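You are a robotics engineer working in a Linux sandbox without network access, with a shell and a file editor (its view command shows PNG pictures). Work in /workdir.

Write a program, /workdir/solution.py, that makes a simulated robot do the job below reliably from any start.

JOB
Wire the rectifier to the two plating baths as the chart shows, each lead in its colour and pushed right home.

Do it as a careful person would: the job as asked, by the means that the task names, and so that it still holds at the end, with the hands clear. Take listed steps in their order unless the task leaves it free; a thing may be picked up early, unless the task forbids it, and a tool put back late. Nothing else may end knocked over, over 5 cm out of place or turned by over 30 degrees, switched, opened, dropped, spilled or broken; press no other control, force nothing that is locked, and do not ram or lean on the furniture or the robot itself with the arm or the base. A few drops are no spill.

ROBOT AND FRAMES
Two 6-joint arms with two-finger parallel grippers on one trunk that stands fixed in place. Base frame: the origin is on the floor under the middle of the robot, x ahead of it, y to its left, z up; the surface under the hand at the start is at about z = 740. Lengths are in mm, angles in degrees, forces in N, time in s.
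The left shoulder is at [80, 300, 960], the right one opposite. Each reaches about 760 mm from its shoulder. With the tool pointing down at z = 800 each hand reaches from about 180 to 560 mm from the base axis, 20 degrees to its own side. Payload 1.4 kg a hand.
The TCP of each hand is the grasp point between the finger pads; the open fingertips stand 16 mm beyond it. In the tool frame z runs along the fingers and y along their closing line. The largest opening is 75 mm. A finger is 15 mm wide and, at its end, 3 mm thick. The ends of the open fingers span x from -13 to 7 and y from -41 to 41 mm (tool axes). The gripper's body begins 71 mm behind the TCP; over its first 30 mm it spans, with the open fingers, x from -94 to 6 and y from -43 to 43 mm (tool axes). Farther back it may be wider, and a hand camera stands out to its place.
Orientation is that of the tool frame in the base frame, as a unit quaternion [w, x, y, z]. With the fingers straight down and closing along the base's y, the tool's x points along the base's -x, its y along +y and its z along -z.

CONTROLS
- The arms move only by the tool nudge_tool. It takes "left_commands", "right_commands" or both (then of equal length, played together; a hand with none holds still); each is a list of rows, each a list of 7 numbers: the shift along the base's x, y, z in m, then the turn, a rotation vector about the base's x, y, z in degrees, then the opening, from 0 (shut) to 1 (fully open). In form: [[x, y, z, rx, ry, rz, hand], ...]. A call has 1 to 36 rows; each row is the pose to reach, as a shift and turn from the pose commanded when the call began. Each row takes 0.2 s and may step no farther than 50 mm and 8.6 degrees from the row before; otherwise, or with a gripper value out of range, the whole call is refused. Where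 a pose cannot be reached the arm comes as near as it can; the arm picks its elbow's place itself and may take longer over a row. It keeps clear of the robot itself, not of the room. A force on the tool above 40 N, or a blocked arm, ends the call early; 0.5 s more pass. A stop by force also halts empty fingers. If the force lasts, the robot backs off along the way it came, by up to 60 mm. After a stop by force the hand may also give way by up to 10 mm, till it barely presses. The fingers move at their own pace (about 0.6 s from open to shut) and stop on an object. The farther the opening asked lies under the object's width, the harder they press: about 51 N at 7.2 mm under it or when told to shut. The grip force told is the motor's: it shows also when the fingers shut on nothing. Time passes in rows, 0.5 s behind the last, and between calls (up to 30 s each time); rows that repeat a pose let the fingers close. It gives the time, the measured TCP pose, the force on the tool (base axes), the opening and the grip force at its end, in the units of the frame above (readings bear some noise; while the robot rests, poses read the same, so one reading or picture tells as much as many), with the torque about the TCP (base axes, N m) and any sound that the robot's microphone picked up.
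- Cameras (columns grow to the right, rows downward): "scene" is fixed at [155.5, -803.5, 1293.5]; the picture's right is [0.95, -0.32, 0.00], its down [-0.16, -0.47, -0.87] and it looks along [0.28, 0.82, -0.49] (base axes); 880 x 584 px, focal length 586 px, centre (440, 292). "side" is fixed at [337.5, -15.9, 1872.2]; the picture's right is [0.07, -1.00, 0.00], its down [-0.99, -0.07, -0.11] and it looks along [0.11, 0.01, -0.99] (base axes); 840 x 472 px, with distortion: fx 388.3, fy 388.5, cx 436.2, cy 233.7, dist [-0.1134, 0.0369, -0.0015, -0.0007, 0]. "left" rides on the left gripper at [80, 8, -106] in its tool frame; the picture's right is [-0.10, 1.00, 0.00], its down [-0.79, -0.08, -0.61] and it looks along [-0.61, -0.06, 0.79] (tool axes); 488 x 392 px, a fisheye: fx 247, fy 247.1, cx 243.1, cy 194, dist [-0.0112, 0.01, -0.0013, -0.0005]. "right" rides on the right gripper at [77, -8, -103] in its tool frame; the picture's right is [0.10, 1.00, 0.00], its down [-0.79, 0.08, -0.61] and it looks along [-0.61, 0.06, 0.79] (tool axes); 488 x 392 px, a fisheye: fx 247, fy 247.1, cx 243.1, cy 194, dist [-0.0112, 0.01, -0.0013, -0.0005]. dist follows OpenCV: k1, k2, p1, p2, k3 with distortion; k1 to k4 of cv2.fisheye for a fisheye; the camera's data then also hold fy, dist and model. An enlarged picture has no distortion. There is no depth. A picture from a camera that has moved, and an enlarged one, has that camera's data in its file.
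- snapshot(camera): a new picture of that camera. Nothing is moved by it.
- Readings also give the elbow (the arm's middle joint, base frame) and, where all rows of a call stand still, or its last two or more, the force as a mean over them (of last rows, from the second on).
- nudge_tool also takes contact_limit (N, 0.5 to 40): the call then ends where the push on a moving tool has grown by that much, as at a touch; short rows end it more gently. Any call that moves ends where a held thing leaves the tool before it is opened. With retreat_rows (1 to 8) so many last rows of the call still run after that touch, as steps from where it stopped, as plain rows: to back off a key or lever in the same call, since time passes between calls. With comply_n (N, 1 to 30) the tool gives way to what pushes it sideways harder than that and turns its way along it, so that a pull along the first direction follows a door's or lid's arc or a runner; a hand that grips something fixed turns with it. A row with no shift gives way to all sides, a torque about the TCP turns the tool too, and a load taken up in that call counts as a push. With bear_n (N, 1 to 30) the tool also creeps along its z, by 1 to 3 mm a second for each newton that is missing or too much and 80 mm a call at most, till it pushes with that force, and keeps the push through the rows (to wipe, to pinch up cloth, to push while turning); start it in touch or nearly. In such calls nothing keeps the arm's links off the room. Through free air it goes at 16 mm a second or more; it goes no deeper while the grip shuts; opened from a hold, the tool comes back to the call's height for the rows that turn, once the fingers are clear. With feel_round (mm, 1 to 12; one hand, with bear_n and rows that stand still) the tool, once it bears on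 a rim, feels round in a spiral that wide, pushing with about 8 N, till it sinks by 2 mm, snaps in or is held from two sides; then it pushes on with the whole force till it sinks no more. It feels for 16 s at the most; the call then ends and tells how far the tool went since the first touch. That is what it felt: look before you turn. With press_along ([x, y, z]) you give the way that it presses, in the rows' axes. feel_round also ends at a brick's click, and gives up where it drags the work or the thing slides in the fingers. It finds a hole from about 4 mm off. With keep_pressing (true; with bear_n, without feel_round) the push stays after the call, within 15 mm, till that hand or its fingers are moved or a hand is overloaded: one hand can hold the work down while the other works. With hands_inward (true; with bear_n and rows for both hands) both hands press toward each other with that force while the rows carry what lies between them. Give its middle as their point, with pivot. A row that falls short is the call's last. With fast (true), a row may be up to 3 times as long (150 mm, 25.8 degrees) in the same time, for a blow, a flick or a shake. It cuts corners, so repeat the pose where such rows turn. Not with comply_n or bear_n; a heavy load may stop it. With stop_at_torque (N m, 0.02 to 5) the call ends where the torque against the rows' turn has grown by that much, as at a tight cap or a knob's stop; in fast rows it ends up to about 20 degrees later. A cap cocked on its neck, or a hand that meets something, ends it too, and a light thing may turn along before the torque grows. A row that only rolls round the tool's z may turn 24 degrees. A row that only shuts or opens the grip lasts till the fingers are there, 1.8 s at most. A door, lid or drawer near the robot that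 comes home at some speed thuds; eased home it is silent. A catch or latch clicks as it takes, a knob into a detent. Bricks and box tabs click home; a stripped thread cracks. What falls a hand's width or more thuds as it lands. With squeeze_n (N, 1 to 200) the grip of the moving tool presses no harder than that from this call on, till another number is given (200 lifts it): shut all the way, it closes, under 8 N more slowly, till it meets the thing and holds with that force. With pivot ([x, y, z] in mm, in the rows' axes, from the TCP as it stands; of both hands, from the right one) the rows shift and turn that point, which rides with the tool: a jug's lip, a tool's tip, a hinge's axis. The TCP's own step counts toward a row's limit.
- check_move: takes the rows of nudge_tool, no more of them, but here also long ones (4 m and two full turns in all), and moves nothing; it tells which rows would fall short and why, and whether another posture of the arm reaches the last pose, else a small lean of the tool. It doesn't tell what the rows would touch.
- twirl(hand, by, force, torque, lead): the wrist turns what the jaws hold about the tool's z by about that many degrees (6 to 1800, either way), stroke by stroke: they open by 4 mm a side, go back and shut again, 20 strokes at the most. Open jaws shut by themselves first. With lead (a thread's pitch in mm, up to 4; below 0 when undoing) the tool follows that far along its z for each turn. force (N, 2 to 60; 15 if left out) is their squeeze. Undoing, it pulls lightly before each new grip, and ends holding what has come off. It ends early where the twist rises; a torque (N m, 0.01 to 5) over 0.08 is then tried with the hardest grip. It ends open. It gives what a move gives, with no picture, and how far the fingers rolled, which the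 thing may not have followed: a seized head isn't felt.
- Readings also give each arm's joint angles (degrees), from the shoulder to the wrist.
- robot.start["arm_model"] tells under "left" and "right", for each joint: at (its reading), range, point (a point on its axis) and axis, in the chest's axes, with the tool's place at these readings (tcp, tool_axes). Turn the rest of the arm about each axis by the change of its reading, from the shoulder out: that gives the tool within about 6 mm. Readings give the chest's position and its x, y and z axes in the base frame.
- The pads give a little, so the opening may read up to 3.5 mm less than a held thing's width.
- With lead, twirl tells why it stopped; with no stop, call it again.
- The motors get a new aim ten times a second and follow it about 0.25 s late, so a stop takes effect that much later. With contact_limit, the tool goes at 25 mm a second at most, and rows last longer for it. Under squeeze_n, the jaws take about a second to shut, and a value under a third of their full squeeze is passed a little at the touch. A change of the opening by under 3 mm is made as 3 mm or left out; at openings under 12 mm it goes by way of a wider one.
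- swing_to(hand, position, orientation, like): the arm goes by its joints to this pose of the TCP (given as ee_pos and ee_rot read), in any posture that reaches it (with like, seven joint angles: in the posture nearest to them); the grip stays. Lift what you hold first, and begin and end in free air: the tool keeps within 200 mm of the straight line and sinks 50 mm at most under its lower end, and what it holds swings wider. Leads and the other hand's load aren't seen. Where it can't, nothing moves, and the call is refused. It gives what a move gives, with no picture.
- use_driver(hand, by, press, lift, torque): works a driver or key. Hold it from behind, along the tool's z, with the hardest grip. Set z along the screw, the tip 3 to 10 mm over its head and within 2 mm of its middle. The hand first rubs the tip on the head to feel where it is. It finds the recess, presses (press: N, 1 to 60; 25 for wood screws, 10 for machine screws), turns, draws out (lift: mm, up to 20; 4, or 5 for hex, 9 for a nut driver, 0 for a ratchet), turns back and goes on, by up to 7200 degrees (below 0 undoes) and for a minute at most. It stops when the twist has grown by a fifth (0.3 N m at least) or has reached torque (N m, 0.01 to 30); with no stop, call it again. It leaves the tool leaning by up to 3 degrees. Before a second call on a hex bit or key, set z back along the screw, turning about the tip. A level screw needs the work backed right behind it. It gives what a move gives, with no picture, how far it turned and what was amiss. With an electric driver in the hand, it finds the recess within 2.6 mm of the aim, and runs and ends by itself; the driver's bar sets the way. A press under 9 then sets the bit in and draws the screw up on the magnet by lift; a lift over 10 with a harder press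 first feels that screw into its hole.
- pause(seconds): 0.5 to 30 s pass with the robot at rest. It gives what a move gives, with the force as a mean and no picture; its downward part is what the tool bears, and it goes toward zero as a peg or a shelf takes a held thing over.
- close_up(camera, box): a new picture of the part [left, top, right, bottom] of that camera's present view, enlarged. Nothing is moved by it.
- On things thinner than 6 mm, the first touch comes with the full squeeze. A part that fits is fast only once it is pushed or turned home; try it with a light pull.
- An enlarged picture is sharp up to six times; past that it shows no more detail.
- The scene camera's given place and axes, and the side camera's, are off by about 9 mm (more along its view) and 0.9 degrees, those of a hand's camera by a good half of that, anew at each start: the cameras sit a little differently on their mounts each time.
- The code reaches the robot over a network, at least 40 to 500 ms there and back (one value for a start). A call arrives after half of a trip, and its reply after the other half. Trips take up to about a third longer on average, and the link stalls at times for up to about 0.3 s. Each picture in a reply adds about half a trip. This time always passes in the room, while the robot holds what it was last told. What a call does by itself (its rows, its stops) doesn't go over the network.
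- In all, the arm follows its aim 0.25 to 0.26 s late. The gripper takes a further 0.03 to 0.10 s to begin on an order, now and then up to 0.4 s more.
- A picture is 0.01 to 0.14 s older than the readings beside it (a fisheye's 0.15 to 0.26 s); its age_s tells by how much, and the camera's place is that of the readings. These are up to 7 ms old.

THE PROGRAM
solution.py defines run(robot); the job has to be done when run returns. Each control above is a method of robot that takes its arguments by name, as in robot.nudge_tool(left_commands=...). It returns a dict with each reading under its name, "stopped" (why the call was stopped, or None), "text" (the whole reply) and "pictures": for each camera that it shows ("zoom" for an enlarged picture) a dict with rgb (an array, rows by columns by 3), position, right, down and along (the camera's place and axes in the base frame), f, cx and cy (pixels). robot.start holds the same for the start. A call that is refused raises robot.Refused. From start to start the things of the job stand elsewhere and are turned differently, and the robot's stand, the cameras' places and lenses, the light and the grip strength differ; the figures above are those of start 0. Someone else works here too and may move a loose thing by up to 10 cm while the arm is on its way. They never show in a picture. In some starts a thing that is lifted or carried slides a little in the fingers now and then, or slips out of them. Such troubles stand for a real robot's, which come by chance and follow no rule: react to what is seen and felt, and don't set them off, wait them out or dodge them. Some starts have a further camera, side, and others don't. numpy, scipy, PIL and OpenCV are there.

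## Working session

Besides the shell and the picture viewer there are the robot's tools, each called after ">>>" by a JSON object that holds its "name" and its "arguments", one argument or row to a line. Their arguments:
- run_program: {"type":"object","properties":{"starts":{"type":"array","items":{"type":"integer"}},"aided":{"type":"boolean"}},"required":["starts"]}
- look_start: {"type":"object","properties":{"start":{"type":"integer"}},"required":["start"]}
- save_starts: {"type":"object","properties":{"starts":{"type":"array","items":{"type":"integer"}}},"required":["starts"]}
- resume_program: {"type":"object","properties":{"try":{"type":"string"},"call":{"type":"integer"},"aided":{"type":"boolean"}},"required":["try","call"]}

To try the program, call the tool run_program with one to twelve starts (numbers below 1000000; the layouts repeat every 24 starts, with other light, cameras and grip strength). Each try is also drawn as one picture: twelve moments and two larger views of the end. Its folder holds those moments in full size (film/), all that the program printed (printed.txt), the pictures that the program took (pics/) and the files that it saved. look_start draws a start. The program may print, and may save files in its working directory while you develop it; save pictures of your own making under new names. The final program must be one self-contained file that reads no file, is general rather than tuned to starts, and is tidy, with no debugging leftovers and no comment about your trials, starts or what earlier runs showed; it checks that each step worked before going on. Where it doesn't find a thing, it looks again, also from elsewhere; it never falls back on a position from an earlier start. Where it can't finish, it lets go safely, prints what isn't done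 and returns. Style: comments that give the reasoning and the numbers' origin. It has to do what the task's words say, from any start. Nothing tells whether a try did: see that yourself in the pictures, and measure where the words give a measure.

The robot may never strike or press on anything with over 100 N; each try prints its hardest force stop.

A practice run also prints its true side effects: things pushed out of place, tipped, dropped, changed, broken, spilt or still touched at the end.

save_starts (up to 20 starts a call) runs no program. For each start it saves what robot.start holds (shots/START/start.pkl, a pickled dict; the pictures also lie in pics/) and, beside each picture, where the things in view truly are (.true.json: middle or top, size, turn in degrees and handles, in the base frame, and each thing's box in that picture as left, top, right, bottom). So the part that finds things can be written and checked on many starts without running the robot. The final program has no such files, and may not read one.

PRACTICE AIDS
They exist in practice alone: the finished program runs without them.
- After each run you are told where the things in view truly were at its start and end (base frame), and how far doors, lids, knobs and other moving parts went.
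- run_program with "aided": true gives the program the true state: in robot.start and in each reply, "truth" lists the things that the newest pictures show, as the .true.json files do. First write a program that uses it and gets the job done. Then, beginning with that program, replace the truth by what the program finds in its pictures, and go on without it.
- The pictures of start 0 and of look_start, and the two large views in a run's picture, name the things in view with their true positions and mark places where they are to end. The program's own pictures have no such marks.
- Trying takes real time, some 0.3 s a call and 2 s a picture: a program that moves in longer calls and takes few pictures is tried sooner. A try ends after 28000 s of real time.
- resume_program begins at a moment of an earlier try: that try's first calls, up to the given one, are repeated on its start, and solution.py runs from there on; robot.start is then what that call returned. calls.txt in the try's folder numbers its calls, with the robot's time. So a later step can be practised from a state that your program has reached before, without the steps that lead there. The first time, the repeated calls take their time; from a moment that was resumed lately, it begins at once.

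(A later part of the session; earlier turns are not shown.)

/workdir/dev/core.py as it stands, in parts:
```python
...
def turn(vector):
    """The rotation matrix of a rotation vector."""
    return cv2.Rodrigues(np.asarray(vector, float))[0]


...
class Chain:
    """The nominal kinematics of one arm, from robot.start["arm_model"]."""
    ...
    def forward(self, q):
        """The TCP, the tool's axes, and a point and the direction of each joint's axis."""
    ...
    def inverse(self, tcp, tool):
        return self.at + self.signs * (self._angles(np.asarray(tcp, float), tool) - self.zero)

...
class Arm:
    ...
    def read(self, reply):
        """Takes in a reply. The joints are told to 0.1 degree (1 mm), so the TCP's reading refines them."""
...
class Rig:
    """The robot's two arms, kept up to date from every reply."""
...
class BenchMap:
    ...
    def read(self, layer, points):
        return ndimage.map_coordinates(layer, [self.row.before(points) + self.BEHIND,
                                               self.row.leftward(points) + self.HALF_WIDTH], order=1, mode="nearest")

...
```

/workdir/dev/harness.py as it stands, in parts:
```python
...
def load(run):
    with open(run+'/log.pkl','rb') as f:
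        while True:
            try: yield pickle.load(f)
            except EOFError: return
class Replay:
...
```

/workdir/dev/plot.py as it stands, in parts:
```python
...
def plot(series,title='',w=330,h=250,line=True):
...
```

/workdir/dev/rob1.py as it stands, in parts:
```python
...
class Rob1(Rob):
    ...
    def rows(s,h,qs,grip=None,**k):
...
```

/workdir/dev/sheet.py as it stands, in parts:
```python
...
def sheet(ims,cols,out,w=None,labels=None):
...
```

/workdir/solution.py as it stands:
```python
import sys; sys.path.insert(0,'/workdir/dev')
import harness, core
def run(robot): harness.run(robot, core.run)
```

View /workdir/v/a.png

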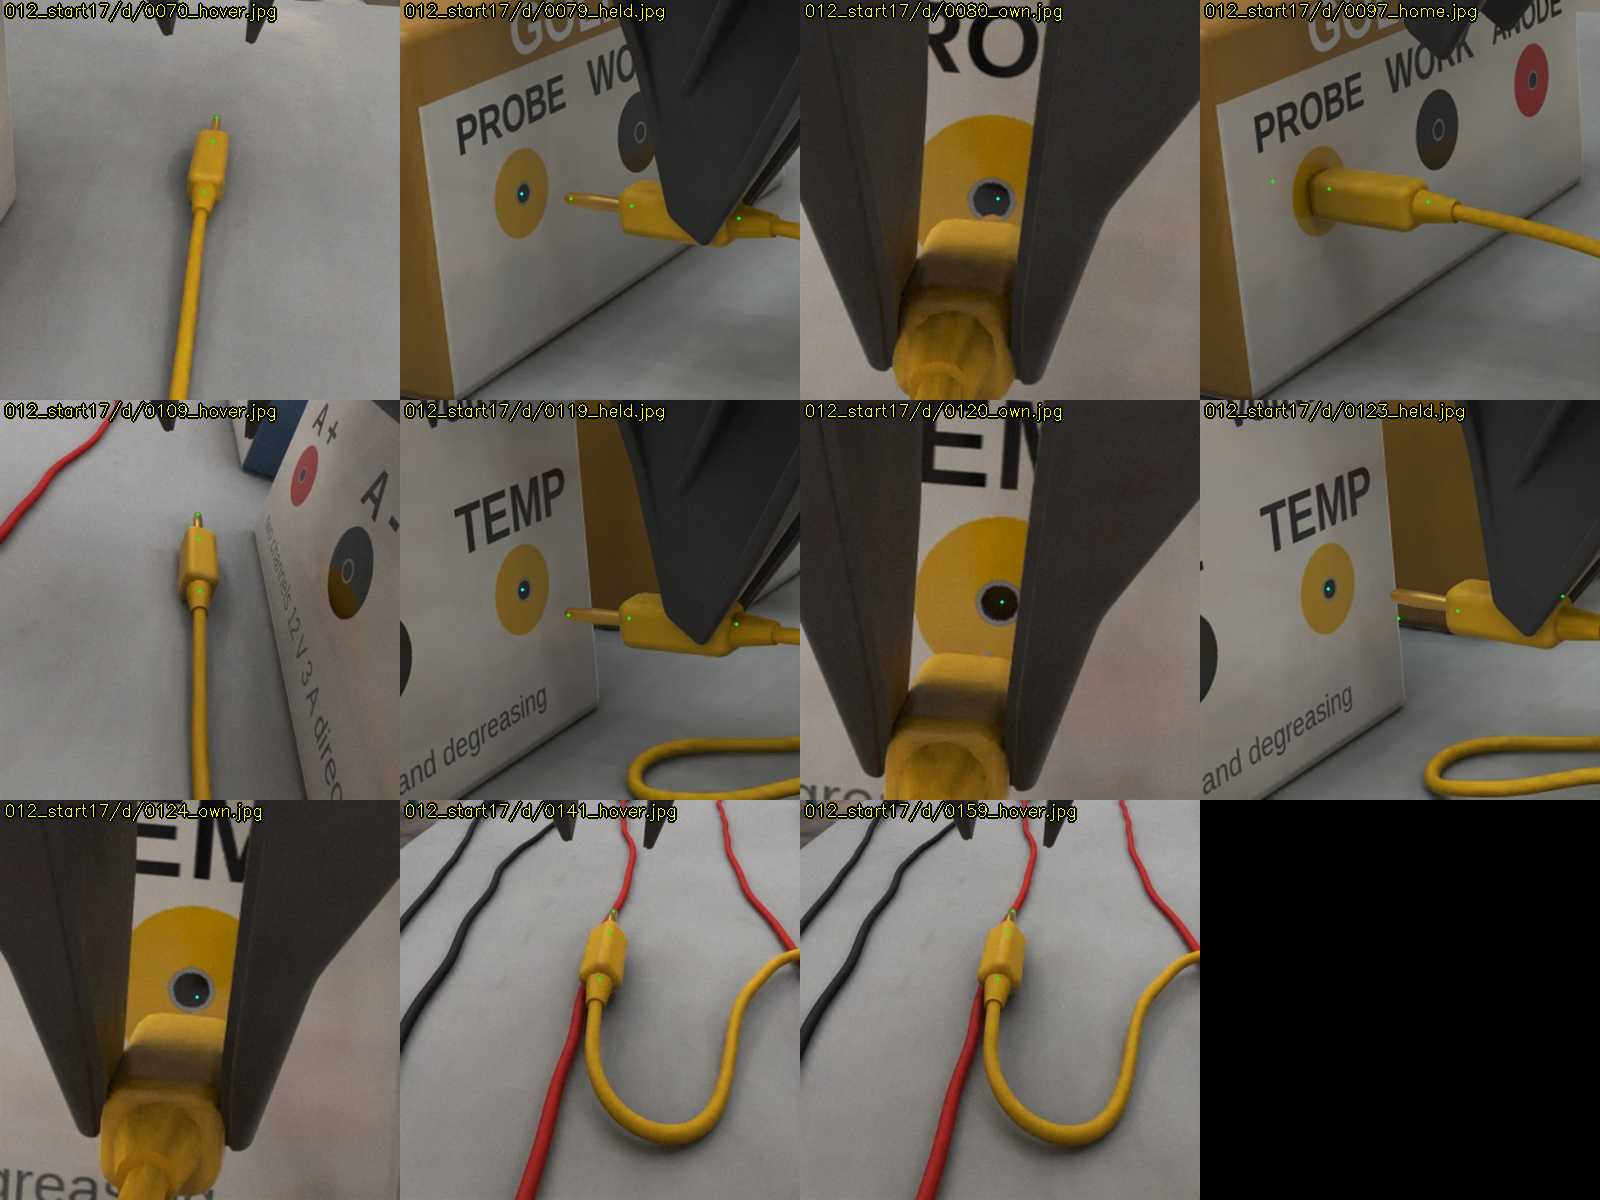

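View /workdir/v/b.png

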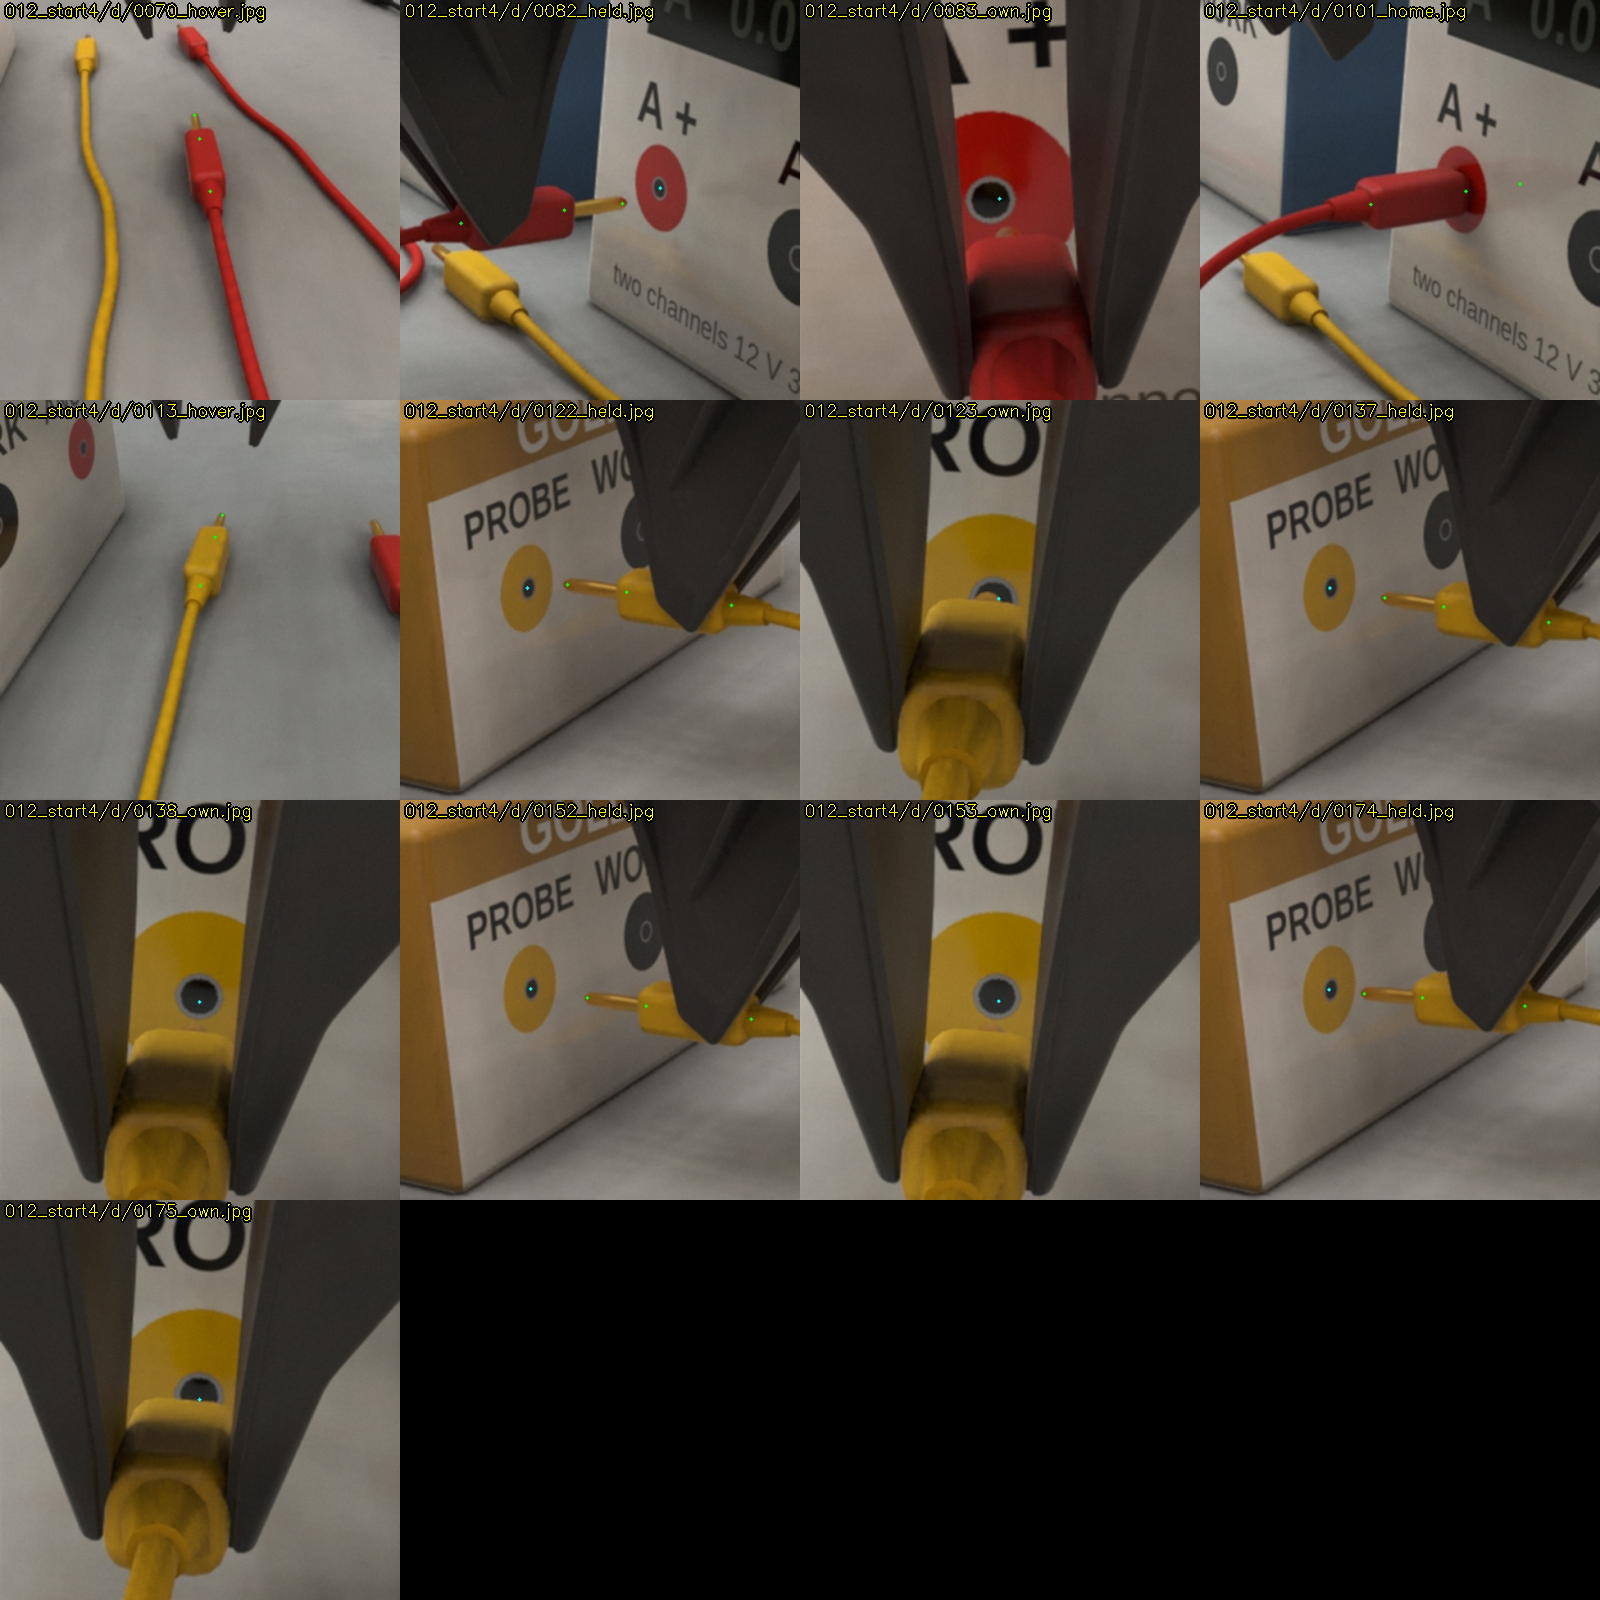

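```bash
cd /workdir && cat > dev/lag.py <<'E'
import sys;sys.path.insert(0,'/workdir/dev')
from harness import *;from core import *
def trace(run):
    R=Replay(run);rig=Rig(R);cmd={}
    for n,(name,k,r) in enumerate(R.it,1):
        if isinstance(r,str) or 'left_ee_pos' not in r: continue
        for a in rig.arms:
            q0=a.posture.q;a.read(r)
            if name=='swing_to' and k['hand']==a.hand:
                w,x,y,z=k['orientation'];cmd[a.hand]=(np.array(k['position']),Rotation.from_quat([x,y,z,w]).as_matrix())
            if name=='nudge_tool' and a.hand+'_commands' in k:
                p,T=cmd[a.hand];rows=np.array(k[a.hand+'_commands']);c0=a.chain.inverse(p,T)
                cmd[a.hand]=(p+rows[-1,:3]*1000,turn(np.radians(rows[-1,3:6]))@T)
                yield n,a.hand,len(rows),np.degrees(c0),np.degrees(a.chain.inverse(*cmd[a.hand])),np.degrees(q0),np.degrees(a.posture.q),r
if __name__=='__main__':
    for n,h,m,c0,c,q0,q,r in trace(sys.argv[1]):
        if int(sys.argv[2])<=n<=int(sys.argv[3]): print(n,h[0],m,'dc',c-c0,'dq',q-q0,'lag',c-q)
E
python3 dev/lag.py runs/012_start4 70 160
```

```text
71 l 6 dc [ 0.27  2.11  6.34 -8.15  1.6   2.58] dq [ 0.15  2.73  4.1  -7.15  0.6   1.17] lag [ 0.39  0.49  1.17 -0.91  0.61  0.82]
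72 l 1 dc [-0.  -1.5 -0.   0.   0.  -0. ] dq [ 0.09 -0.16  0.27 -0.34  0.29  0.4 ] lag [ 0.31 -0.85  0.9  -0.57  0.32  0.42]
73 l 1 dc [ 0.01 -0.02  0.   -0.   -0.67  0.02] dq [-0.    0.05 -0.    0.02 -0.06  0.12] lag [ 0.32 -0.92  0.9  -0.59 -0.29  0.31]
74 l 1 dc [ 0.   -0.01  0.   -0.   -0.05 -0.82] dq [ 0.01 -0.04  0.62 -0.41 -0.   -0.1 ] lag [ 0.31 -0.88  0.29 -0.18 -0.33 -0.4 ]
75 l 4 dc [ 0.03  3.22  0.51 -2.21 -0.02  0.09] dq [ 0.16  1.75  0.03 -1.49 -0.23 -0.1 ] lag [ 0.18  0.59  0.77 -0.9  -0.13 -0.22]
76 l 4 dc [0. 0. 0. 0. 0. 0.] dq [-0.01 -0.03  0.09 -0.22 -0.11 -0.02] lag [ 0.19  0.62  0.67 -0.68 -0.02 -0.2 ]
77 l 8 dc [ -3.04 -12.26   6.53   4.93  -1.07  -2.36] dq [ -2.63 -10.42   7.85   3.67  -0.89  -1.98] lag [-0.22 -1.22 -0.66  0.58 -0.2  -0.58]
78 l 19 dc [-15.71 -43.75  73.42 -34.92  46.81  70.35] dq [-15.49 -44.31  72.2  -34.57  46.15  69.23] lag [-0.44 -0.66  0.56  0.23  0.46  0.54]
79 l 6 dc [ -5.76  15.   -13.09  -3.72  -4.    -5.8 ] dq [ -6.1   13.8  -11.89  -3.19  -3.54  -5.05] lag [-0.1   0.55 -0.65 -0.31  0.   -0.21]
80 r 16 dc [ 72.35  18.75  23.16 -63.56  -2.81  19.32] dq [ 72.23  17.73  23.14 -63.15  -3.03  19.02] lag [-0.14  0.71  0.42 -0.7  -0.38  0.01]
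84 l 2 dc [-0.53  1.13 -1.31 -0.93  0.85 -0.69] dq [-0.32  1.09 -1.42 -0.58  0.31 -0.49] lag [-0.31  0.56 -0.46 -0.64  0.45 -0.45]
85 l 1 dc [-0.01 -1.45  1.1   0.    0.02 -0.02] dq [-0.12 -0.13 -0.03  0.04  0.11 -0.23] lag [-0.2  -0.75  0.68 -0.69  0.37 -0.24]
86 l 1 dc [ 0.75  0.54 -0.    0.   -0.53  0.83] dq [ 0.32  0.03  0.55 -0.43 -0.12  0.22] lag [ 0.23 -0.24  0.12 -0.25 -0.05  0.36]
87 l 1 dc [ 0.01  0.07 -1.1   0.28  0.3  -0.34] dq [ 0.05  0.03 -0.23  0.16  0.14 -0.01] lag [ 0.19 -0.21 -0.75 -0.13  0.11  0.02]
88 l 1 dc [-0.75 -0.19 -0.02 -0.28 -0.53 -0.17] dq [-0.36  0.   -0.13 -0.22 -0.3  -0.09] lag [-0.2  -0.41 -0.64 -0.19 -0.11 -0.06]
89 l 1 dc [-0.29  1.31 -0.85 -0.21  0.11 -0.45] dq [-0.16  0.21 -0.38  0.03 -0.03 -0.08] lag [-0.33  0.7  -1.11 -0.43  0.03 -0.43]
90 l 2 dc [-0.31  0.15 -0.89 -1.49  0.34 -0.12] dq [-0.41  0.63 -0.8   0.1   0.19 -0.22] lag [-0.22  0.22 -1.19 -2.03  0.19 -0.33]
91 l 2 dc [-0.51  0.42 -1.54 -1.88  0.39 -0.25] dq [-0.3   0.13 -0.69  0.78 -0.31 -0.33] lag [-0.43  0.51 -2.04 -4.69  0.88 -0.24]
92 l 2 dc [-0.33  0.05 -0.93 -2.08  0.49 -0.09] dq [-0.24  0.4  -0.49 -0.16 -0.06 -0.02] lag [-0.52  0.16 -2.49 -6.6   1.44 -0.31]
93 l 2 dc [-0.42  0.26 -1.28 -1.97  0.42 -0.17] dq [-0.25  0.47 -0.86  0.31 -0.01 -0.17] lag [-0.69 -0.06 -2.91 -8.88  1.86 -0.31]
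94 l 2 dc [-0.46  0.33 -1.41 -1.93  0.39 -0.2 ] dq [-0.03  0.28 -0.89  0.94  0.16 -0.06] lag [ -1.12  -0.01  -3.43 -11.75   2.08  -0.45]
95 l 2 dc [-0.33  0.06 -0.96 -2.07  0.47 -0.09] dq [-0.17  0.12 -0.26  0.01 -0.1  -0.23] lag [ -1.27  -0.07  -4.13 -13.84   2.65  -0.31]
96 l 2 dc [-0.31  0.03 -0.91 -2.09  0.47 -0.08] dq [-0.22  0.34 -0.42 -0.11 -0.08 -0.06] lag [ -1.36  -0.38  -4.62 -15.82   3.2   -0.33]
97 l 2 dc [-0.24 -0.13 -0.64 -2.18  0.53 -0.02] dq [-0.18  0.1  -0.26 -0.06 -0.11 -0.02] lag [ -1.42  -0.61  -5.   -17.94   3.84  -0.32]
98 l 6 dc [ 2.05  0.66  5.27 17.79 -4.07  0.42] dq [ 0.55  0.1  -0.05  0.81 -0.47  0.21] lag [ 0.07 -0.05  0.32 -0.96  0.24 -0.12]
99 l 4 dc [0. 0. 0. 0. 0. 0.] dq [ 0.    0.    0.03 -0.03  0.04 -0.01] lag [ 0.07 -0.05  0.29 -0.94  0.21 -0.1 ]
100 l 5 dc [  1.84 -11.75   2.79   9.99   1.17   1.94] dq [  1.52 -11.01   2.55   8.68   0.85   1.36] lag [ 0.4  -0.79  0.54  0.37  0.53  0.48]
102 r 10 dc [-15.19 -14.54 -30.69  66.38  12.16  38.07] dq [-15.16 -13.2  -30.01  65.23  11.52  37.63] lag [-0.3  -0.7  -0.44  0.51  0.35  0.33]
103 l 10 dc [-16.69 -23.83 -26.32  74.28 -14.36 -12.69] dq [-16.19 -24.01 -25.8   74.43 -13.58 -12.08] lag [-0.12 -0.56 -0.03  0.19 -0.26 -0.14]
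109 l 6 dc [-39.15   4.78   0.64  -2.14  -6.43 -38.67] dq [-38.98   3.42   0.83  -2.06  -6.35 -38.3 ] lag [-0.27  0.8  -0.11  0.05 -0.36 -0.5 ]
110 r 4 dc [0. 0. 0. 0. 0. 0.] dq [-0.15 -0.04 -0.02  0.16 -0.02 -0.07] lag [-0.07 -0.64 -0.3   0.36  0.36  0.39]
111 r 15 dc [-13.95  32.07  16.7  -37.77  34.42  75.08] dq [-13.65  30.44  16.57 -37.35  34.22  75.24] lag [-0.37  0.99 -0.18 -0.06  0.56  0.23]
114 r 5 dc [-1.1   7.3  -3.06 -2.23 -1.86  5.44] dq [-1.07  7.4  -2.68 -1.92 -0.84  4.97] lag [-0.34  0.71 -0.55 -0.41 -0.45  0.57]
115 r 4 dc [-0.08  2.64  0.08 -2.54 -0.03 -0.03] dq [-0.14  2.39  0.   -2.97  0.04  0.  ] lag [-0.29  0.97 -0.48  0.03 -0.52  0.55]
116 r 4 dc [0. 0. 0. 0. 0. 0.] dq [-0.16  0.04 -0.11  0.06 -0.18 -0.06] lag [-0.12  0.92 -0.36 -0.03 -0.34  0.61]
117 r 5 dc [  1.01 -10.13  -0.61   9.9    0.63   0.26] dq [ 0.75 -8.12 -0.64  9.72 -0.01  0.83] lag [ 0.14 -1.08 -0.32  0.15  0.3   0.04]
118 r 20 dc [ 11.36 -24.03  39.1  -52.16 -23.82 -89.  ] dq [ 11.25 -24.91  38.63 -51.51 -23.39 -88.74] lag [ 0.26 -0.2   0.15 -0.51 -0.13 -0.23]
119 r 6 dc [ -5.39  15.27 -13.8   -2.48  -2.64  -4.03] dq [ -5.08  14.02 -12.96  -2.46  -2.55  -4.19] lag [-0.06  1.05 -0.69 -0.52 -0.22 -0.06]
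120 l 18 dc [ 78.24  21.14  18.63 -63.65   1.56  24.28] dq [ 77.57  21.19  17.72 -62.62   1.08  23.38] lag [ 0.49  0.76  0.63 -0.96  0.16  0.38]
124 r 2 dc [-0.43  1.29 -1.35 -1.02  0.84 -0.56] dq [-0.3   1.41 -1.24 -0.52  0.44 -0.5 ] lag [-0.17  0.88 -0.79 -0.67  0.17 -0.15]
125 r 1 dc [ 0.74 -0.   -0.01  0.   -0.8   0.8 ] dq [ 0.27 -0.01 -0.08 -0.05 -0.51  0.25] lag [ 0.3   0.89 -0.72 -0.62 -0.13  0.4 ]
126 r 1 dc [ 0.01  0.   -0.01 -0.    0.8   0.  ] dq [ 0.09  0.16 -0.31 -0.12  0.37  0.14] lag [ 0.23  0.72 -0.42 -0.5   0.3   0.26]
127 r 1 dc [-0.02  0.02  1.12  0.   -0.8  -0.8 ] dq [-0.03  0.12  0.11  0.   -0.49 -0.42] lag [ 0.25  0.63  0.59 -0.5  -0.   -0.12]
128 r 1 dc [-0.02 -0.93 -0.   -0.    0.8   0.8 ] dq [ 0.06 -0.05  0.49 -0.1   0.3   0.22] lag [ 0.18 -0.25  0.1  -0.41  0.5   0.47]
129 r 1 dc [-0.47  0.7  -1.22 -0.51 -0.52 -0.75] dq [-0.18  0.01 -0.62 -0.2   0.01 -0.18] lag [-0.11  0.44 -0.5  -0.72 -0.03 -0.1 ]
130 r 2 dc [-0.59  0.56 -1.61 -1.34  0.2  -0.21] dq [-0.23  0.36 -0.62  0.19 -0.1  -0.14] lag [-0.47  0.64 -1.49 -2.25  0.27 -0.17]
131 r 2 dc [-0.43  0.16 -1.17 -2.12  0.4  -0.08] dq [-0.21  0.06 -0.2   0.21 -0.32 -0.15] lag [-0.7   0.74 -2.45 -4.58  0.98 -0.1 ]
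132 r 2 dc [-0.2  -0.13 -0.69 -2.28  0.47  0.01] dq [-0.09  0.23 -0.85  1.19 -0.17  0.07] lag [-0.8   0.37 -2.29 -8.05  1.62 -0.16]
133 r 2 dc [-0.21 -0.11 -0.73 -2.27  0.46  0.  ] dq [-0.07 -0.03 -0.09  0.12  0.03  0.01] lag [ -0.94   0.29  -2.92 -10.45   2.06  -0.17]
134 r 3 dc [ 1.13 -0.35  3.77  9.25 -1.56  0.42] dq [ 0.34 -0.04  0.88 -0.62 -0.02  0.01] lag [-0.15 -0.02 -0.04 -0.58  0.52  0.24]
135 r 3 dc [ 1.38 -2.88  4.01 -1.51  0.9   1.12] dq [ 0.79 -2.24  3.39 -0.8   0.7   0.82] lag [ 0.45 -0.66  0.58 -1.28  0.71  0.55]
139 r 2 dc [-1.26  2.97 -4.72  3.71 -1.38 -0.77] dq [-0.49  1.52 -3.72  2.32 -0.29 -0.01] lag [-0.33  0.79 -0.43  0.12 -0.38 -0.21]
140 r 1 dc [ 0.    0.    1.1  -0.7   0.15 -0.23] dq [-0.14 -0.04  0.34 -0.4  -0.06 -0.04] lag [-0.19  0.83  0.33 -0.18 -0.17 -0.4 ]
141 r 1 dc [ 0.74  0.   -0.82  0.7   0.52 -0.04] dq [ 0.3   0.05 -0.04  0.41  0.23 -0.05] lag [ 0.25  0.78 -0.46  0.11  0.13 -0.39]
142 r 1 dc [ 0.02 -0.   -0.13 -0.7  -0.67  0.13] dq [-0.07 -0.03 -0.05 -0.1  -0.65 -0.14] lag [ 0.34  0.8  -0.53 -0.49  0.11 -0.11]
143 r 1 dc [-0.02  0.    0.15 -0.    0.8   0.67] dq [ 0.15  0.02 -0.   -0.11  0.45  0.15] lag [ 0.17  0.79 -0.38 -0.38  0.45  0.41]
144 r 1 dc [-0.64  0.18 -1.05 -0.31 -0.6  -0.88] dq [-0.34  0.17 -0.36 -0.33 -0.14 -0.1 ] lag [-0.14  0.79 -1.07 -0.37 -0.01 -0.37]
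145 r 2 dc [-0.6   0.31 -1.17 -1.51  0.27 -0.12] dq [-0.14  0.55 -0.95  0.82 -0.09 -0.25] lag [-0.6   0.55 -1.29 -2.7   0.35 -0.25]
146 r 2 dc [-0.28  0.08 -1.02 -2.19  0.44 -0.06] dq [-0.21  0.08 -0.23  0.18 -0.36 -0.16] lag [-0.67  0.54 -2.09 -5.07  1.14 -0.14]
147 r 2 dc [-0.21 -0.1  -0.73 -2.29  0.48  0.  ] dq [-0.04  0.01 -0.23  0.3  -0.09 -0.11] lag [-0.83  0.43 -2.59 -7.66  1.71 -0.03]
148 r 2 dc [-0.19 -0.15 -0.65 -2.32  0.49  0.02] dq [-0.12  0.02 -0.15  0.14 -0.15  0.03] lag [ -0.9    0.26  -3.09 -10.12   2.34  -0.03]
149 r 3 dc [ 1.13 -0.36  3.74  9.35 -1.62  0.41] dq [ 0.16 -0.09  1.07  0.15 -0.01  0.14] lag [ 0.07 -0.01 -0.42 -0.92  0.73  0.24]
150 r 2 dc [ 1.14 -3.01  4.21 -1.61  0.75  0.92] dq [ 0.92 -2.39  3.64 -1.84  0.92  0.95] lag [ 0.29 -0.64  0.14 -0.69  0.56  0.21]
154 r 2 dc [-1.58  2.98 -3.35  1.31 -1.28 -1.51] dq [-1.05  1.48 -2.44  0.33 -0.48 -0.71] lag [-0.23  0.87 -0.81  0.33 -0.24 -0.58]
155 r 1 dc [-0.01  0.   -0.   -0.52  0.8  -0.  ] dq [-0.07  0.07 -0.05 -0.04  0.18 -0.22] lag [-0.17  0.8  -0.76 -0.15  0.38 -0.37]
156 r 1 dc [ 0.75 -0.   -0.02 -0.08 -0.23  0.28] dq [ 0.33  0.07  0.   -0.02  0.08 -0.08] lag [ 0.25  0.72 -0.78 -0.2   0.07 -0.01]
157 r 1 dc [ 0.02  0.02 -0.01 -0.02 -0.57  0.52] dq [ 0.13  0.02 -0.08  0.03 -0.29  0.32] lag [ 0.13  0.73 -0.72 -0.25 -0.21  0.19]
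158 r 1 dc [-0.76  0.01  0.2  -0.06  0.8  -0.8 ] dq [-0.33 -0.03 -0.   -0.11  0.3  -0.25] lag [-0.3   0.77 -0.51 -0.2   0.29 -0.36]
159 r 1 dc [-0.22  0.23 -1.05 -0.3  -0.63 -0.1 ] dq [-0.19  0.24 -0.47 -0.28 -0.01 -0.11] lag [-0.33  0.76 -1.09 -0.23 -0.33 -0.35]
160 r 2 dc [-0.34  0.42 -1.37 -1.44  0.24 -0.16] dq [-0.25  1.01 -1.17  0.56 -0.36 -0.16] lag [-0.42  0.17 -1.29 -2.22  0.27 -0.35]
```

```bash
cd /workdir && ls runs; for r in runs/00[3-9]*; do echo $r $(ls $r | tr '\n' ' ') $(wc -l < $r/calls.txt); done; cat dev/plot.py; sed -n 84,90p runs/012_start4/calls.txt | cut -c1-400
```

```text
003_start0
004_start0
004_start20
004_start7
005_start0
005_start7
006_start0
007_start0
008_start0
009_start0
009_start1
009_start2
010_start10
010_start12
010_start13
010_start3
010_start4
010_start5
010_start6
010_start7
010_start8
010_start9
011_start11
011_start14
011_start15
011_start16
011_start17
011_start18
011_start19
011_start20
011_start21
011_start22
011_start23
012_start17
012_start4
runs/003_start0 calls.txt film film.png log.pkl pics printed.txt solution.py 11
runs/004_start0 ba.pkl ba2.pkl calls.txt film film.png log.pkl pics printed.txt solution.py 152
runs/004_start20 ba.pkl ba2.pkl calls.txt film film.png log.pkl pics printed.txt solution.py 152
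runs/004_start7 ba.pkl ba2.pkl calls.txt film film.png log.pkl pics printed.txt solution.py 152
runs/005_start0 calls.txt film film.png fr.pkl pics printed.txt solution.py 194
runs/005_start7 calls.txt film film.png fr.pkl pics printed.txt solution.py 194
runs/006_start0 calls.txt film film.png log.pkl out.txt pics printed.txt solution.py z01_side.pkl z01_side.png z02_side.pkl z02_side.png z03_own.pkl z03_own.png z04_front.pkl z04_front.png z05_front.pkl z05_front.png z06_own.pkl z06_own.png 11
runs/007_start0 calls.txt film film.png log.pkl out.txt pics printed.txt solution.py z01_low.pkl z01_low.png z02_down.pkl z02_down.png z03_shut.pkl z03_shut.png z04_watch.pkl z04_watch.png z05_own.pkl z05_own.png z06_watch.pkl z06_watch.png 25
runs/008_start0 calls.txt film film.png log.pkl out.txt pics printed.txt solution.py z01_watch.pkl z01_watch.png z02_F6.pkl z02_F6.png z03_F12.pkl z03_F12.png z04_F18.pkl z04_F18.png z05_F24.pkl z05_F24.png 30
runs/009_start0 calls.txt core_used.txt film film.png log.pkl out.txt ov.pkl pics printed.txt solution.py 67
runs/009_start1 calls.txt core_used.txt film film.png log.pkl out.txt ov.pkl pics printed.txt solution.py 67
runs/009_start2 calls.txt core_used.txt film film.png log.pkl out.txt ov.pkl pics printed.txt solution.py 67
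import cv2,numpy as np
COL=[(200,0,0),(0,140,0),(0,0,220),(160,0,160),(0,140,200),(90,90,90)]
def plot(series,title='',w=330,h=250,line=True):
    im=np.full((h,w,3),255,np.uint8);X=np.concatenate([s[0] for s in series]);Y=np.concatenate([s[1] for s in series])
    x0,x1,y0,y1=X.min(),X.max()+1e-9,Y.min(),Y.max()+1e-9
    f=lambda x,y:(int(10+(x-x0)/(x1-x0)*(w-20)),int(h-10-(y-y0)/(y1-y0)*(h-30)))
    cv2.line(im,f(x0,0),f(x1,0),(200,200,200));cv2.line(im,f(0,y0),f(0,y1),(200,200,200))
    for k,(x,y) in enumerate(series):
        P=[f(a,b) for a,b in zip(x,y)]
        if line: cv2.polylines(im,[np.array(P)],False,COL[k%6],1,cv2.LINE_AA)
        for p in P: cv2.circle(im,p,1,COL[k%6],-1)
    cv2.putText(im,f'{title} x[{x0:.2f},{x1:.2f}] y[{y0:.2f},{y1:.2f}]',(3,12),0,0.4,(0,0,0),1,cv2.LINE_AA);cv2.rectangle(im,(0,0),(w-1,h-1),(0,0,0))
    return im
84 118.1 s nudge_tool
85 118.9 s nudge_tool
86 119.7 s nudge_tool
87 120.5 s nudge_tool
88 121.2 s nudge_tool
89 122.0 s nudge_tool
90 123.0 s nudge_tool
```

```bash
cd /workdir && cat runs/005_start0/solution.py | head -60; python3 - <<'E'
import pickle
d=pickle.load(open('/workdir/runs/005_start0/fr.pkl','rb'));print(type(d),len(d),d[0] if isinstance(d,list) else d.keys())
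E
```

```text
import sys; sys.path.insert(0,'/workdir/dev')
from lib0 import *
def run(robot):
    R=Rob(robot);out=[]
    for h,p in(('left',[450,150,830]),('right',[440,-300,810])):
        ch=R.ch[h];A=attitude(0,35)
        r=R.call('swing_to',hand=h,position=p,orientation=toquat(A)); print(r['t'],r[h+'_ee_pos'],r['stopped'])
        qc=ch.ik(np.array(p,float),A)[0];q0=qc.copy()
        def go(qs,tag):
            nonlocal qc
            p0,R0=ch.fk(qc);rows=[]
            for q in qs:
                p1,R1=ch.fk(q);rows.append([float(x) for x in(*(p1-p0)/1000,*np.degrees(rotvec(R1@R0.T)),1)])
            r=R.call('nudge_tool',**{h+'_commands':rows});qc=qs[-1]
            out.append((h,tag,qc.copy(),refine(ch,r,h),np.r_[r[h+'_wrist_force'],r[h+'_wrist_torque']]))
        go([q0],'init')
        for a in list(np.arange(0,2.01,0.125))+list(np.arange(2,-2.01,-0.125))+list(np.arange(-2,1.51,0.125)):
            go([q0+np.radians(a)*np.array([1,1,-1,1,1,1])],'ramp')
        for i in range(4):
            R.call('pause',seconds=2);go([qc],'wait')
        for a in(-2,2,-2,2,-3,3,-1,1): go([q0+np.radians(a)*np.array([1,1,-1,1,1,1])]*2,'jump')
    pickle.dump((robot.start,out),open('fr.pkl','wb'))Traceback (most recent call last):
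  File "<stdin>", line 2, in <module>
AttributeError: 'tuple' object has no attribute 'keys'
```

```bash
cd /workdir && python3 - <<'E'
import pickle,sys,numpy as np
sys.path.insert(0,'dev');from plot import *;from sheet import *
ims=[]
for s in(0,7):
    st,out=pickle.load(open(f'/workdir/runs/005_start{s}/fr.pkl','rb'))
    for h in('left','right'):
        o=[x for x in out if x[0]==h and x[1]=='ramp'];C=np.degrees([x[2] for x in o]);Q=np.degrees([x[3] for x in o])
        for j in range(5): ims.append(plot([(Q[:,j]-C[0,j],C[:,j]-Q[:,j])],f's{s}{h[0]} j{j+1}'))
sheet(ims,5,'v/a.png')
E
```

```text
(no output)
```

View /workdir/v/a.png

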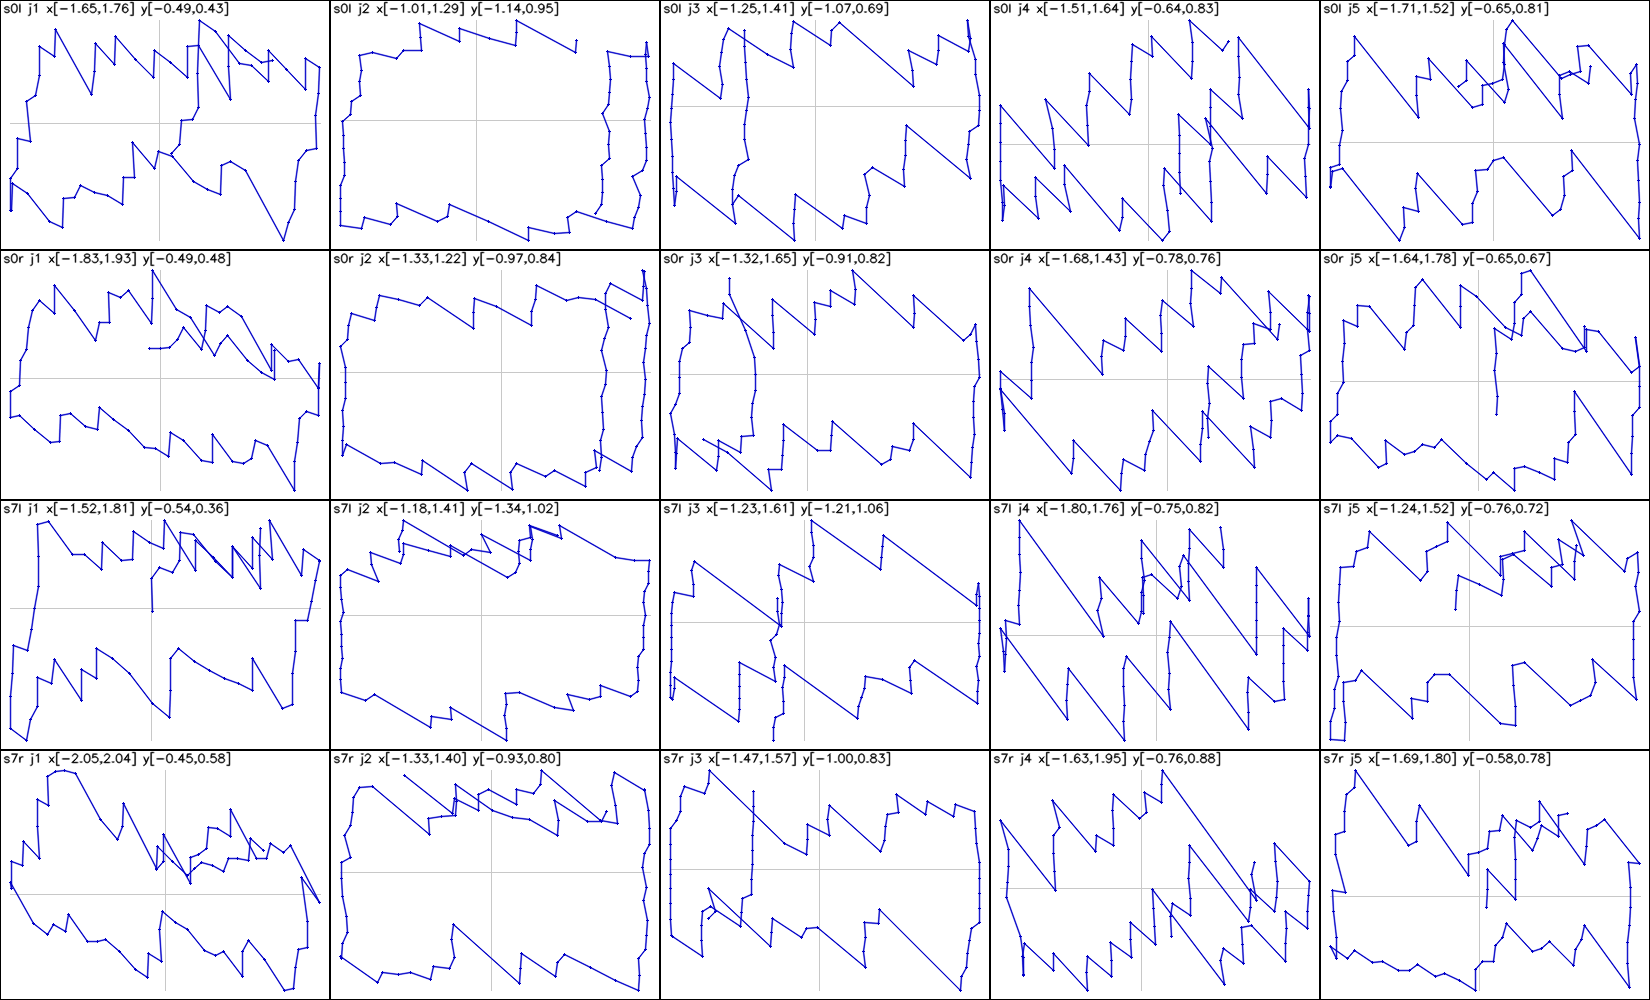

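```bash
cd /workdir && python3 - <<'E'
import pickle,sys,numpy as np
np.set_printoptions(precision=2,suppress=True,linewidth=200)
sys.path.insert(0,'dev');from core import *
st,out=pickle.load(open(f'/workdir/runs/005_start7/fr.pkl','rb'))
h='left';ch=Chain(st['arm_model'][h],np.array(st['chest position']))
o=[x for x in out if x[0]==h];C=np.degrees([x[2] for x in o]);Q=np.degrees([x[3] for x in o])
for i in list(range(26,50))+list(range(76,len(o))): print(i,o[i][1],Q[i]-Q[i-1],C[i]-Q[i],ch.forward(o[i][3])[0]-ch.forward(o[i-1][3])[0],o[i][4])
E
```

```text
26 ramp [-0.11  0.01  0.01  0.01  0.02 -0.11] [-0.41 -0.36  0.21 -0.46 -0.49 -0.32] [ 0.21  0.9  -0.1 ] [ 0.5  -0.1  -0.9   0.02  0.05  0.04]
27 ramp [-0.33 -0.05  0.02 -0.11 -0.39  0.11] [-0.21 -0.44  0.31 -0.47 -0.22 -0.56] [0.88 0.89 0.25] [ 2.   -2.   -0.7   0.02  0.    0.06]
28 ramp [ 0.   -0.01  0.17 -0.3   0.03 -0.29] [-0.34 -0.56  0.27 -0.3  -0.37 -0.39] [ 0.08  0.23 -0.32] [ 2.6  -2.1  -0.4   0.05  0.03  0.07]
29 ramp [-0.15  0.01 -0.   -0.01 -0.04 -0.11] [-0.31 -0.69  0.39 -0.41 -0.46 -0.41] [ 0.4   1.01 -0.08] [ 3.3  -2.5  -0.7   0.01  0.03  0.07]
30 ramp [-0.15 -0.   -0.02  0.02 -0.09 -0.11] [-0.29 -0.81  0.54 -0.55 -0.49 -0.42] [0.36 0.78 0.07] [ 3.3  -3.   -0.9   0.04  0.01  0.02]
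31 ramp [-0.16 -0.07  0.03 -0.   -0.09 -0.18] [-0.25 -0.87  0.63 -0.68 -0.53 -0.37] [0.3  1.   0.27] [ 1.1  -0.1   0.4   0.07  0.05  0.03]
32 ramp [-0.16 -0.25  0.79 -0.9  -0.41 -0.14] [-0.21 -0.75 -0.04  0.1  -0.24 -0.35] [-0.98  0.56 -1.07] [ 0.3  -2.   -1.3   0.03  0.02  0.04]
33 ramp [-0.18 -0.   -0.   -0.01 -0.11 -0.18] [-0.16 -0.87  0.09 -0.02 -0.26 -0.3 ] [0.42 1.02 0.01] [ 3.   -1.2  -1.    0.02 -0.04  0.07]
34 ramp [-0.08 -0.09  0.01 -0.01  0.01  0.01] [-0.2  -0.9   0.2  -0.13 -0.39 -0.43] [0.42 0.51 0.62] [ 1.8  -1.5  -2.3  -0.01  0.    0.07]
35 ramp [ 0.01 -0.18 -0.01  0.02  0.01 -0.01] [-0.34 -0.85  0.34 -0.27 -0.53 -0.54] [ 0.37 -0.18  1.29] [ 2.8  -1.4  -1.2   0.01 -0.02  0.02]
36 ramp [-0.01  0.05 -0.02 -0.01  0.   -0.  ] [-0.45 -1.02  0.49 -0.38 -0.66 -0.66] [ 0.11  0.08 -0.23] [-2.5   0.6  -1.7   0.01 -0.06  0.09]
37 ramp [-0.18 -0.16  0.01  0.02 -0.14 -0.07] [-0.39 -0.99  0.6  -0.53 -0.65 -0.72] [0.58 0.83 1.01] [ 2.3  -2.4  -2.1  -0.03 -0.04  0.04]
38 ramp [-0.25 -0.29  0.31 -0.5  -0.45 -0.2 ] [-0.26 -0.82  0.42 -0.15 -0.32 -0.64] [0.76 0.35 1.05] [ 3.3  -2.8  -0.4   0.    0.    0.06]
39 ramp [-0.18 -0.12 -0.03 -0.04 -0.13 -0.17] [-0.2  -0.83  0.58 -0.24 -0.32 -0.6 ] [0.91 0.79 0.97] [ 4.1  -2.8  -0.6   0.02 -0.02  0.07]
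40 ramp [-0.17  0.    0.03  0.01 -0.07 -0.13] [-0.16 -0.96  0.67 -0.37 -0.38 -0.59] [ 0.16  1.15 -0.19] [ 2.1  -2.   -1.   -0.02 -0.02  0.07]
41 ramp [ 0.   -0.01 -0.    0.01  0.   -0.  ] [-0.29 -1.07  0.8  -0.5  -0.5  -0.71] [ 0.01 -0.    0.09] [ 2.4  -2.1  -0.7  -0.01  0.    0.05]
42 ramp [-0.16  0.02 -0.01 -0.01 -0.14 -0.21] [-0.25 -1.21  0.94 -0.62 -0.48 -0.63] [ 0.35  0.85 -0.09] [ 3.1  -2.4  -1.2   0.04  0.02  0.05]
43 ramp [ 0.   -0.    0.    0.    0.01  0.06] [-0.38 -1.34  1.06 -0.75 -0.62 -0.81] [-0.01 -0.02 -0.  ] [ 2.2  -3.2  -0.4   0.02  0.01  0.1 ]
44 ramp [-0.29 -0.47  0.63 -0.63 -0.45 -0.56] [-0.21 -0.99  0.55 -0.24 -0.29 -0.38] [-0.21  1.43  0.91] [ 4.3  -2.5  -0.9   0.   -0.05  0.09]
45 ramp [-0.03  0.01  0.01 -0.01 -0.05  0.06] [-0.3  -1.12  0.67 -0.35 -0.36 -0.57] [ 0.01  0.   -0.08] [ 3.2  -3.   -1.1   0.01  0.    0.02]
46 ramp [-0.15 -0.16  0.01 -0.01 -0.11 -0.17] [-0.28 -1.09  0.79 -0.47 -0.38 -0.53] [0.58 0.69 1.04] [ 3.3  -1.5  -1.4  -0.02  0.    0.08]
47 ramp [-0.01 -0.01  0.01  0.01  0.   -0.  ] [-0.4  -1.2   0.9  -0.6  -0.5  -0.65] [-0.08  0.09 -0.01] [ 3.4  -1.8  -2.2   0.05 -0.01  0.06]
48 ramp [-0.07 -0.47  0.85 -0.78  0.02 -0.28] [-0.45 -0.85  0.18  0.05 -0.64 -0.5 ] [-1.14  1.35  0.17] [-0.2  -0.1  -1.5   0.02 -0.04  0.03]
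49 ramp [-0.04 -0.07  0.    0.04 -0.01 -0.02] [-0.54 -0.91  0.3  -0.12 -0.76 -0.61] [0.05 0.28 0.38] [ 2.4  -2.1  -1.1   0.    0.01  0.06]
76 ramp [-0.    0.01  0.   -0.01 -0.    0.  ] [ 0.25  0.8  -0.94  0.75  0.64  0.7 ] [-0.01  0.   -0.09] [-2.    2.7   0.4   0.02  0.   -0.08]
77 ramp [ 0.3   0.09 -0.08  0.39  0.45  0.2 ] [ 0.08  0.83 -0.98  0.49  0.31  0.62] [-1.46 -0.41 -0.69] [-2.2   2.1   2.3   0.05  0.04 -0.11]
78 ramp [-0.01 -0.01 -0.02  0.    0.   -0.01] [ 0.22  0.97 -1.09  0.61  0.44  0.75] [ 0.18 -0.    0.19] [-3.    2.5   0.8  -0.01 -0.02 -0.06]
79 ramp [ 0.01  0.23  0.   -0.03  0.02  0.01] [ 0.33  0.86 -1.21  0.77  0.54  0.86] [-0.4   0.12 -1.55] [-1.7   2.3   1.9   0.01  0.06 -0.05]
80 wait [-0.01 -0.01 -0.04 -0.01 -0.04  0.  ] [ 0.33  0.88 -1.18  0.78  0.58  0.86] [ 0.27 -0.2   0.29] [-3.    2.4   0.7  -0.01 -0.03 -0.08]
81 wait [ 0.03  0.02 -0.06  0.03 -0.    0.01] [ 0.31  0.85 -1.12  0.75  0.59  0.85] [ 0.13 -0.29  0.1 ] [-3.6   1.4   0.3  -0.01  0.02 -0.08]
82 wait [ 0.02  0.03 -0.03  0.    0.    0.01] [ 0.29  0.83 -1.09  0.75  0.59  0.84] [ 0.03 -0.19 -0.06] [-2.2   1.8   0.7  -0.02 -0.02 -0.04]
83 wait [ 0.04  0.01 -0.04  0.01  0.07 -0.04] [ 0.25  0.81 -1.05  0.74  0.51  0.88] [ 0.15 -0.13  0.12] [-2.6   1.9   0.4  -0.02 -0.04 -0.05]
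84 jump [-3.02 -2.18  2.48 -2.31 -2.45 -2.2 ] [-0.24 -0.51 -0.03 -0.45 -0.54 -0.42] [ 3.34 16.36  5.12] [ 2.9  -2.8  -1.    0.01  0.02  0.07]
85 jump [ 3.63  2.61 -3.36  3.28  3.2   2.9 ] [ 0.13  0.88 -0.67  0.27  0.26  0.68] [ -3.36 -19.45  -4.8 ] [-3.2   2.9   0.   -0.06  0.   -0.05]
86 jump [-3.39 -2.51  3.   -3.11 -3.03 -2.77] [-0.48 -0.61  0.33 -0.61 -0.71 -0.56] [ 4.32 17.6   5.81] [ 3.1  -2.   -1.4   0.03  0.03  0.05]
87 jump [ 3.53  2.49 -3.08  3.14  2.97  2.89] [-0.01  0.9  -0.59  0.25  0.32  0.55] [ -4.38 -19.    -5.34] [-3.1   2.1   0.5  -0.04  0.01 -0.05]
88 jump [-4.9  -3.39  3.69 -3.93 -4.34 -4.03] [-0.1  -0.71  0.72 -0.82 -0.34 -0.42] [ 7.39 25.1   9.24] [ 4.6  -1.7  -1.4  -0.02  0.05  0.  ]
89 jump [ 5.85  4.66 -4.68  4.62  5.38  5.  ] [ 0.05  0.63 -0.6   0.56  0.29  0.59] [ -8.25 -29.8  -13.64] [-3.9   2.7   0.5  -0.02  0.   -0.04]
90 jump [-3.69 -2.8   3.27 -3.   -3.32 -3.09] [-0.27 -0.57  0.13 -0.44 -0.39 -0.32] [ 3.74 19.66  6.09] [ 2.9  -2.3  -0.9   0.07  0.04  0.08]
91 jump [ 1.41  0.4  -0.5   0.73  1.12  1.12] [ 0.32  1.03 -1.37  0.83  0.49  0.56] [-3.   -7.16 -0.94] [-4.9   2.9   1.2  -0.02 -0.03 -0.05]
```

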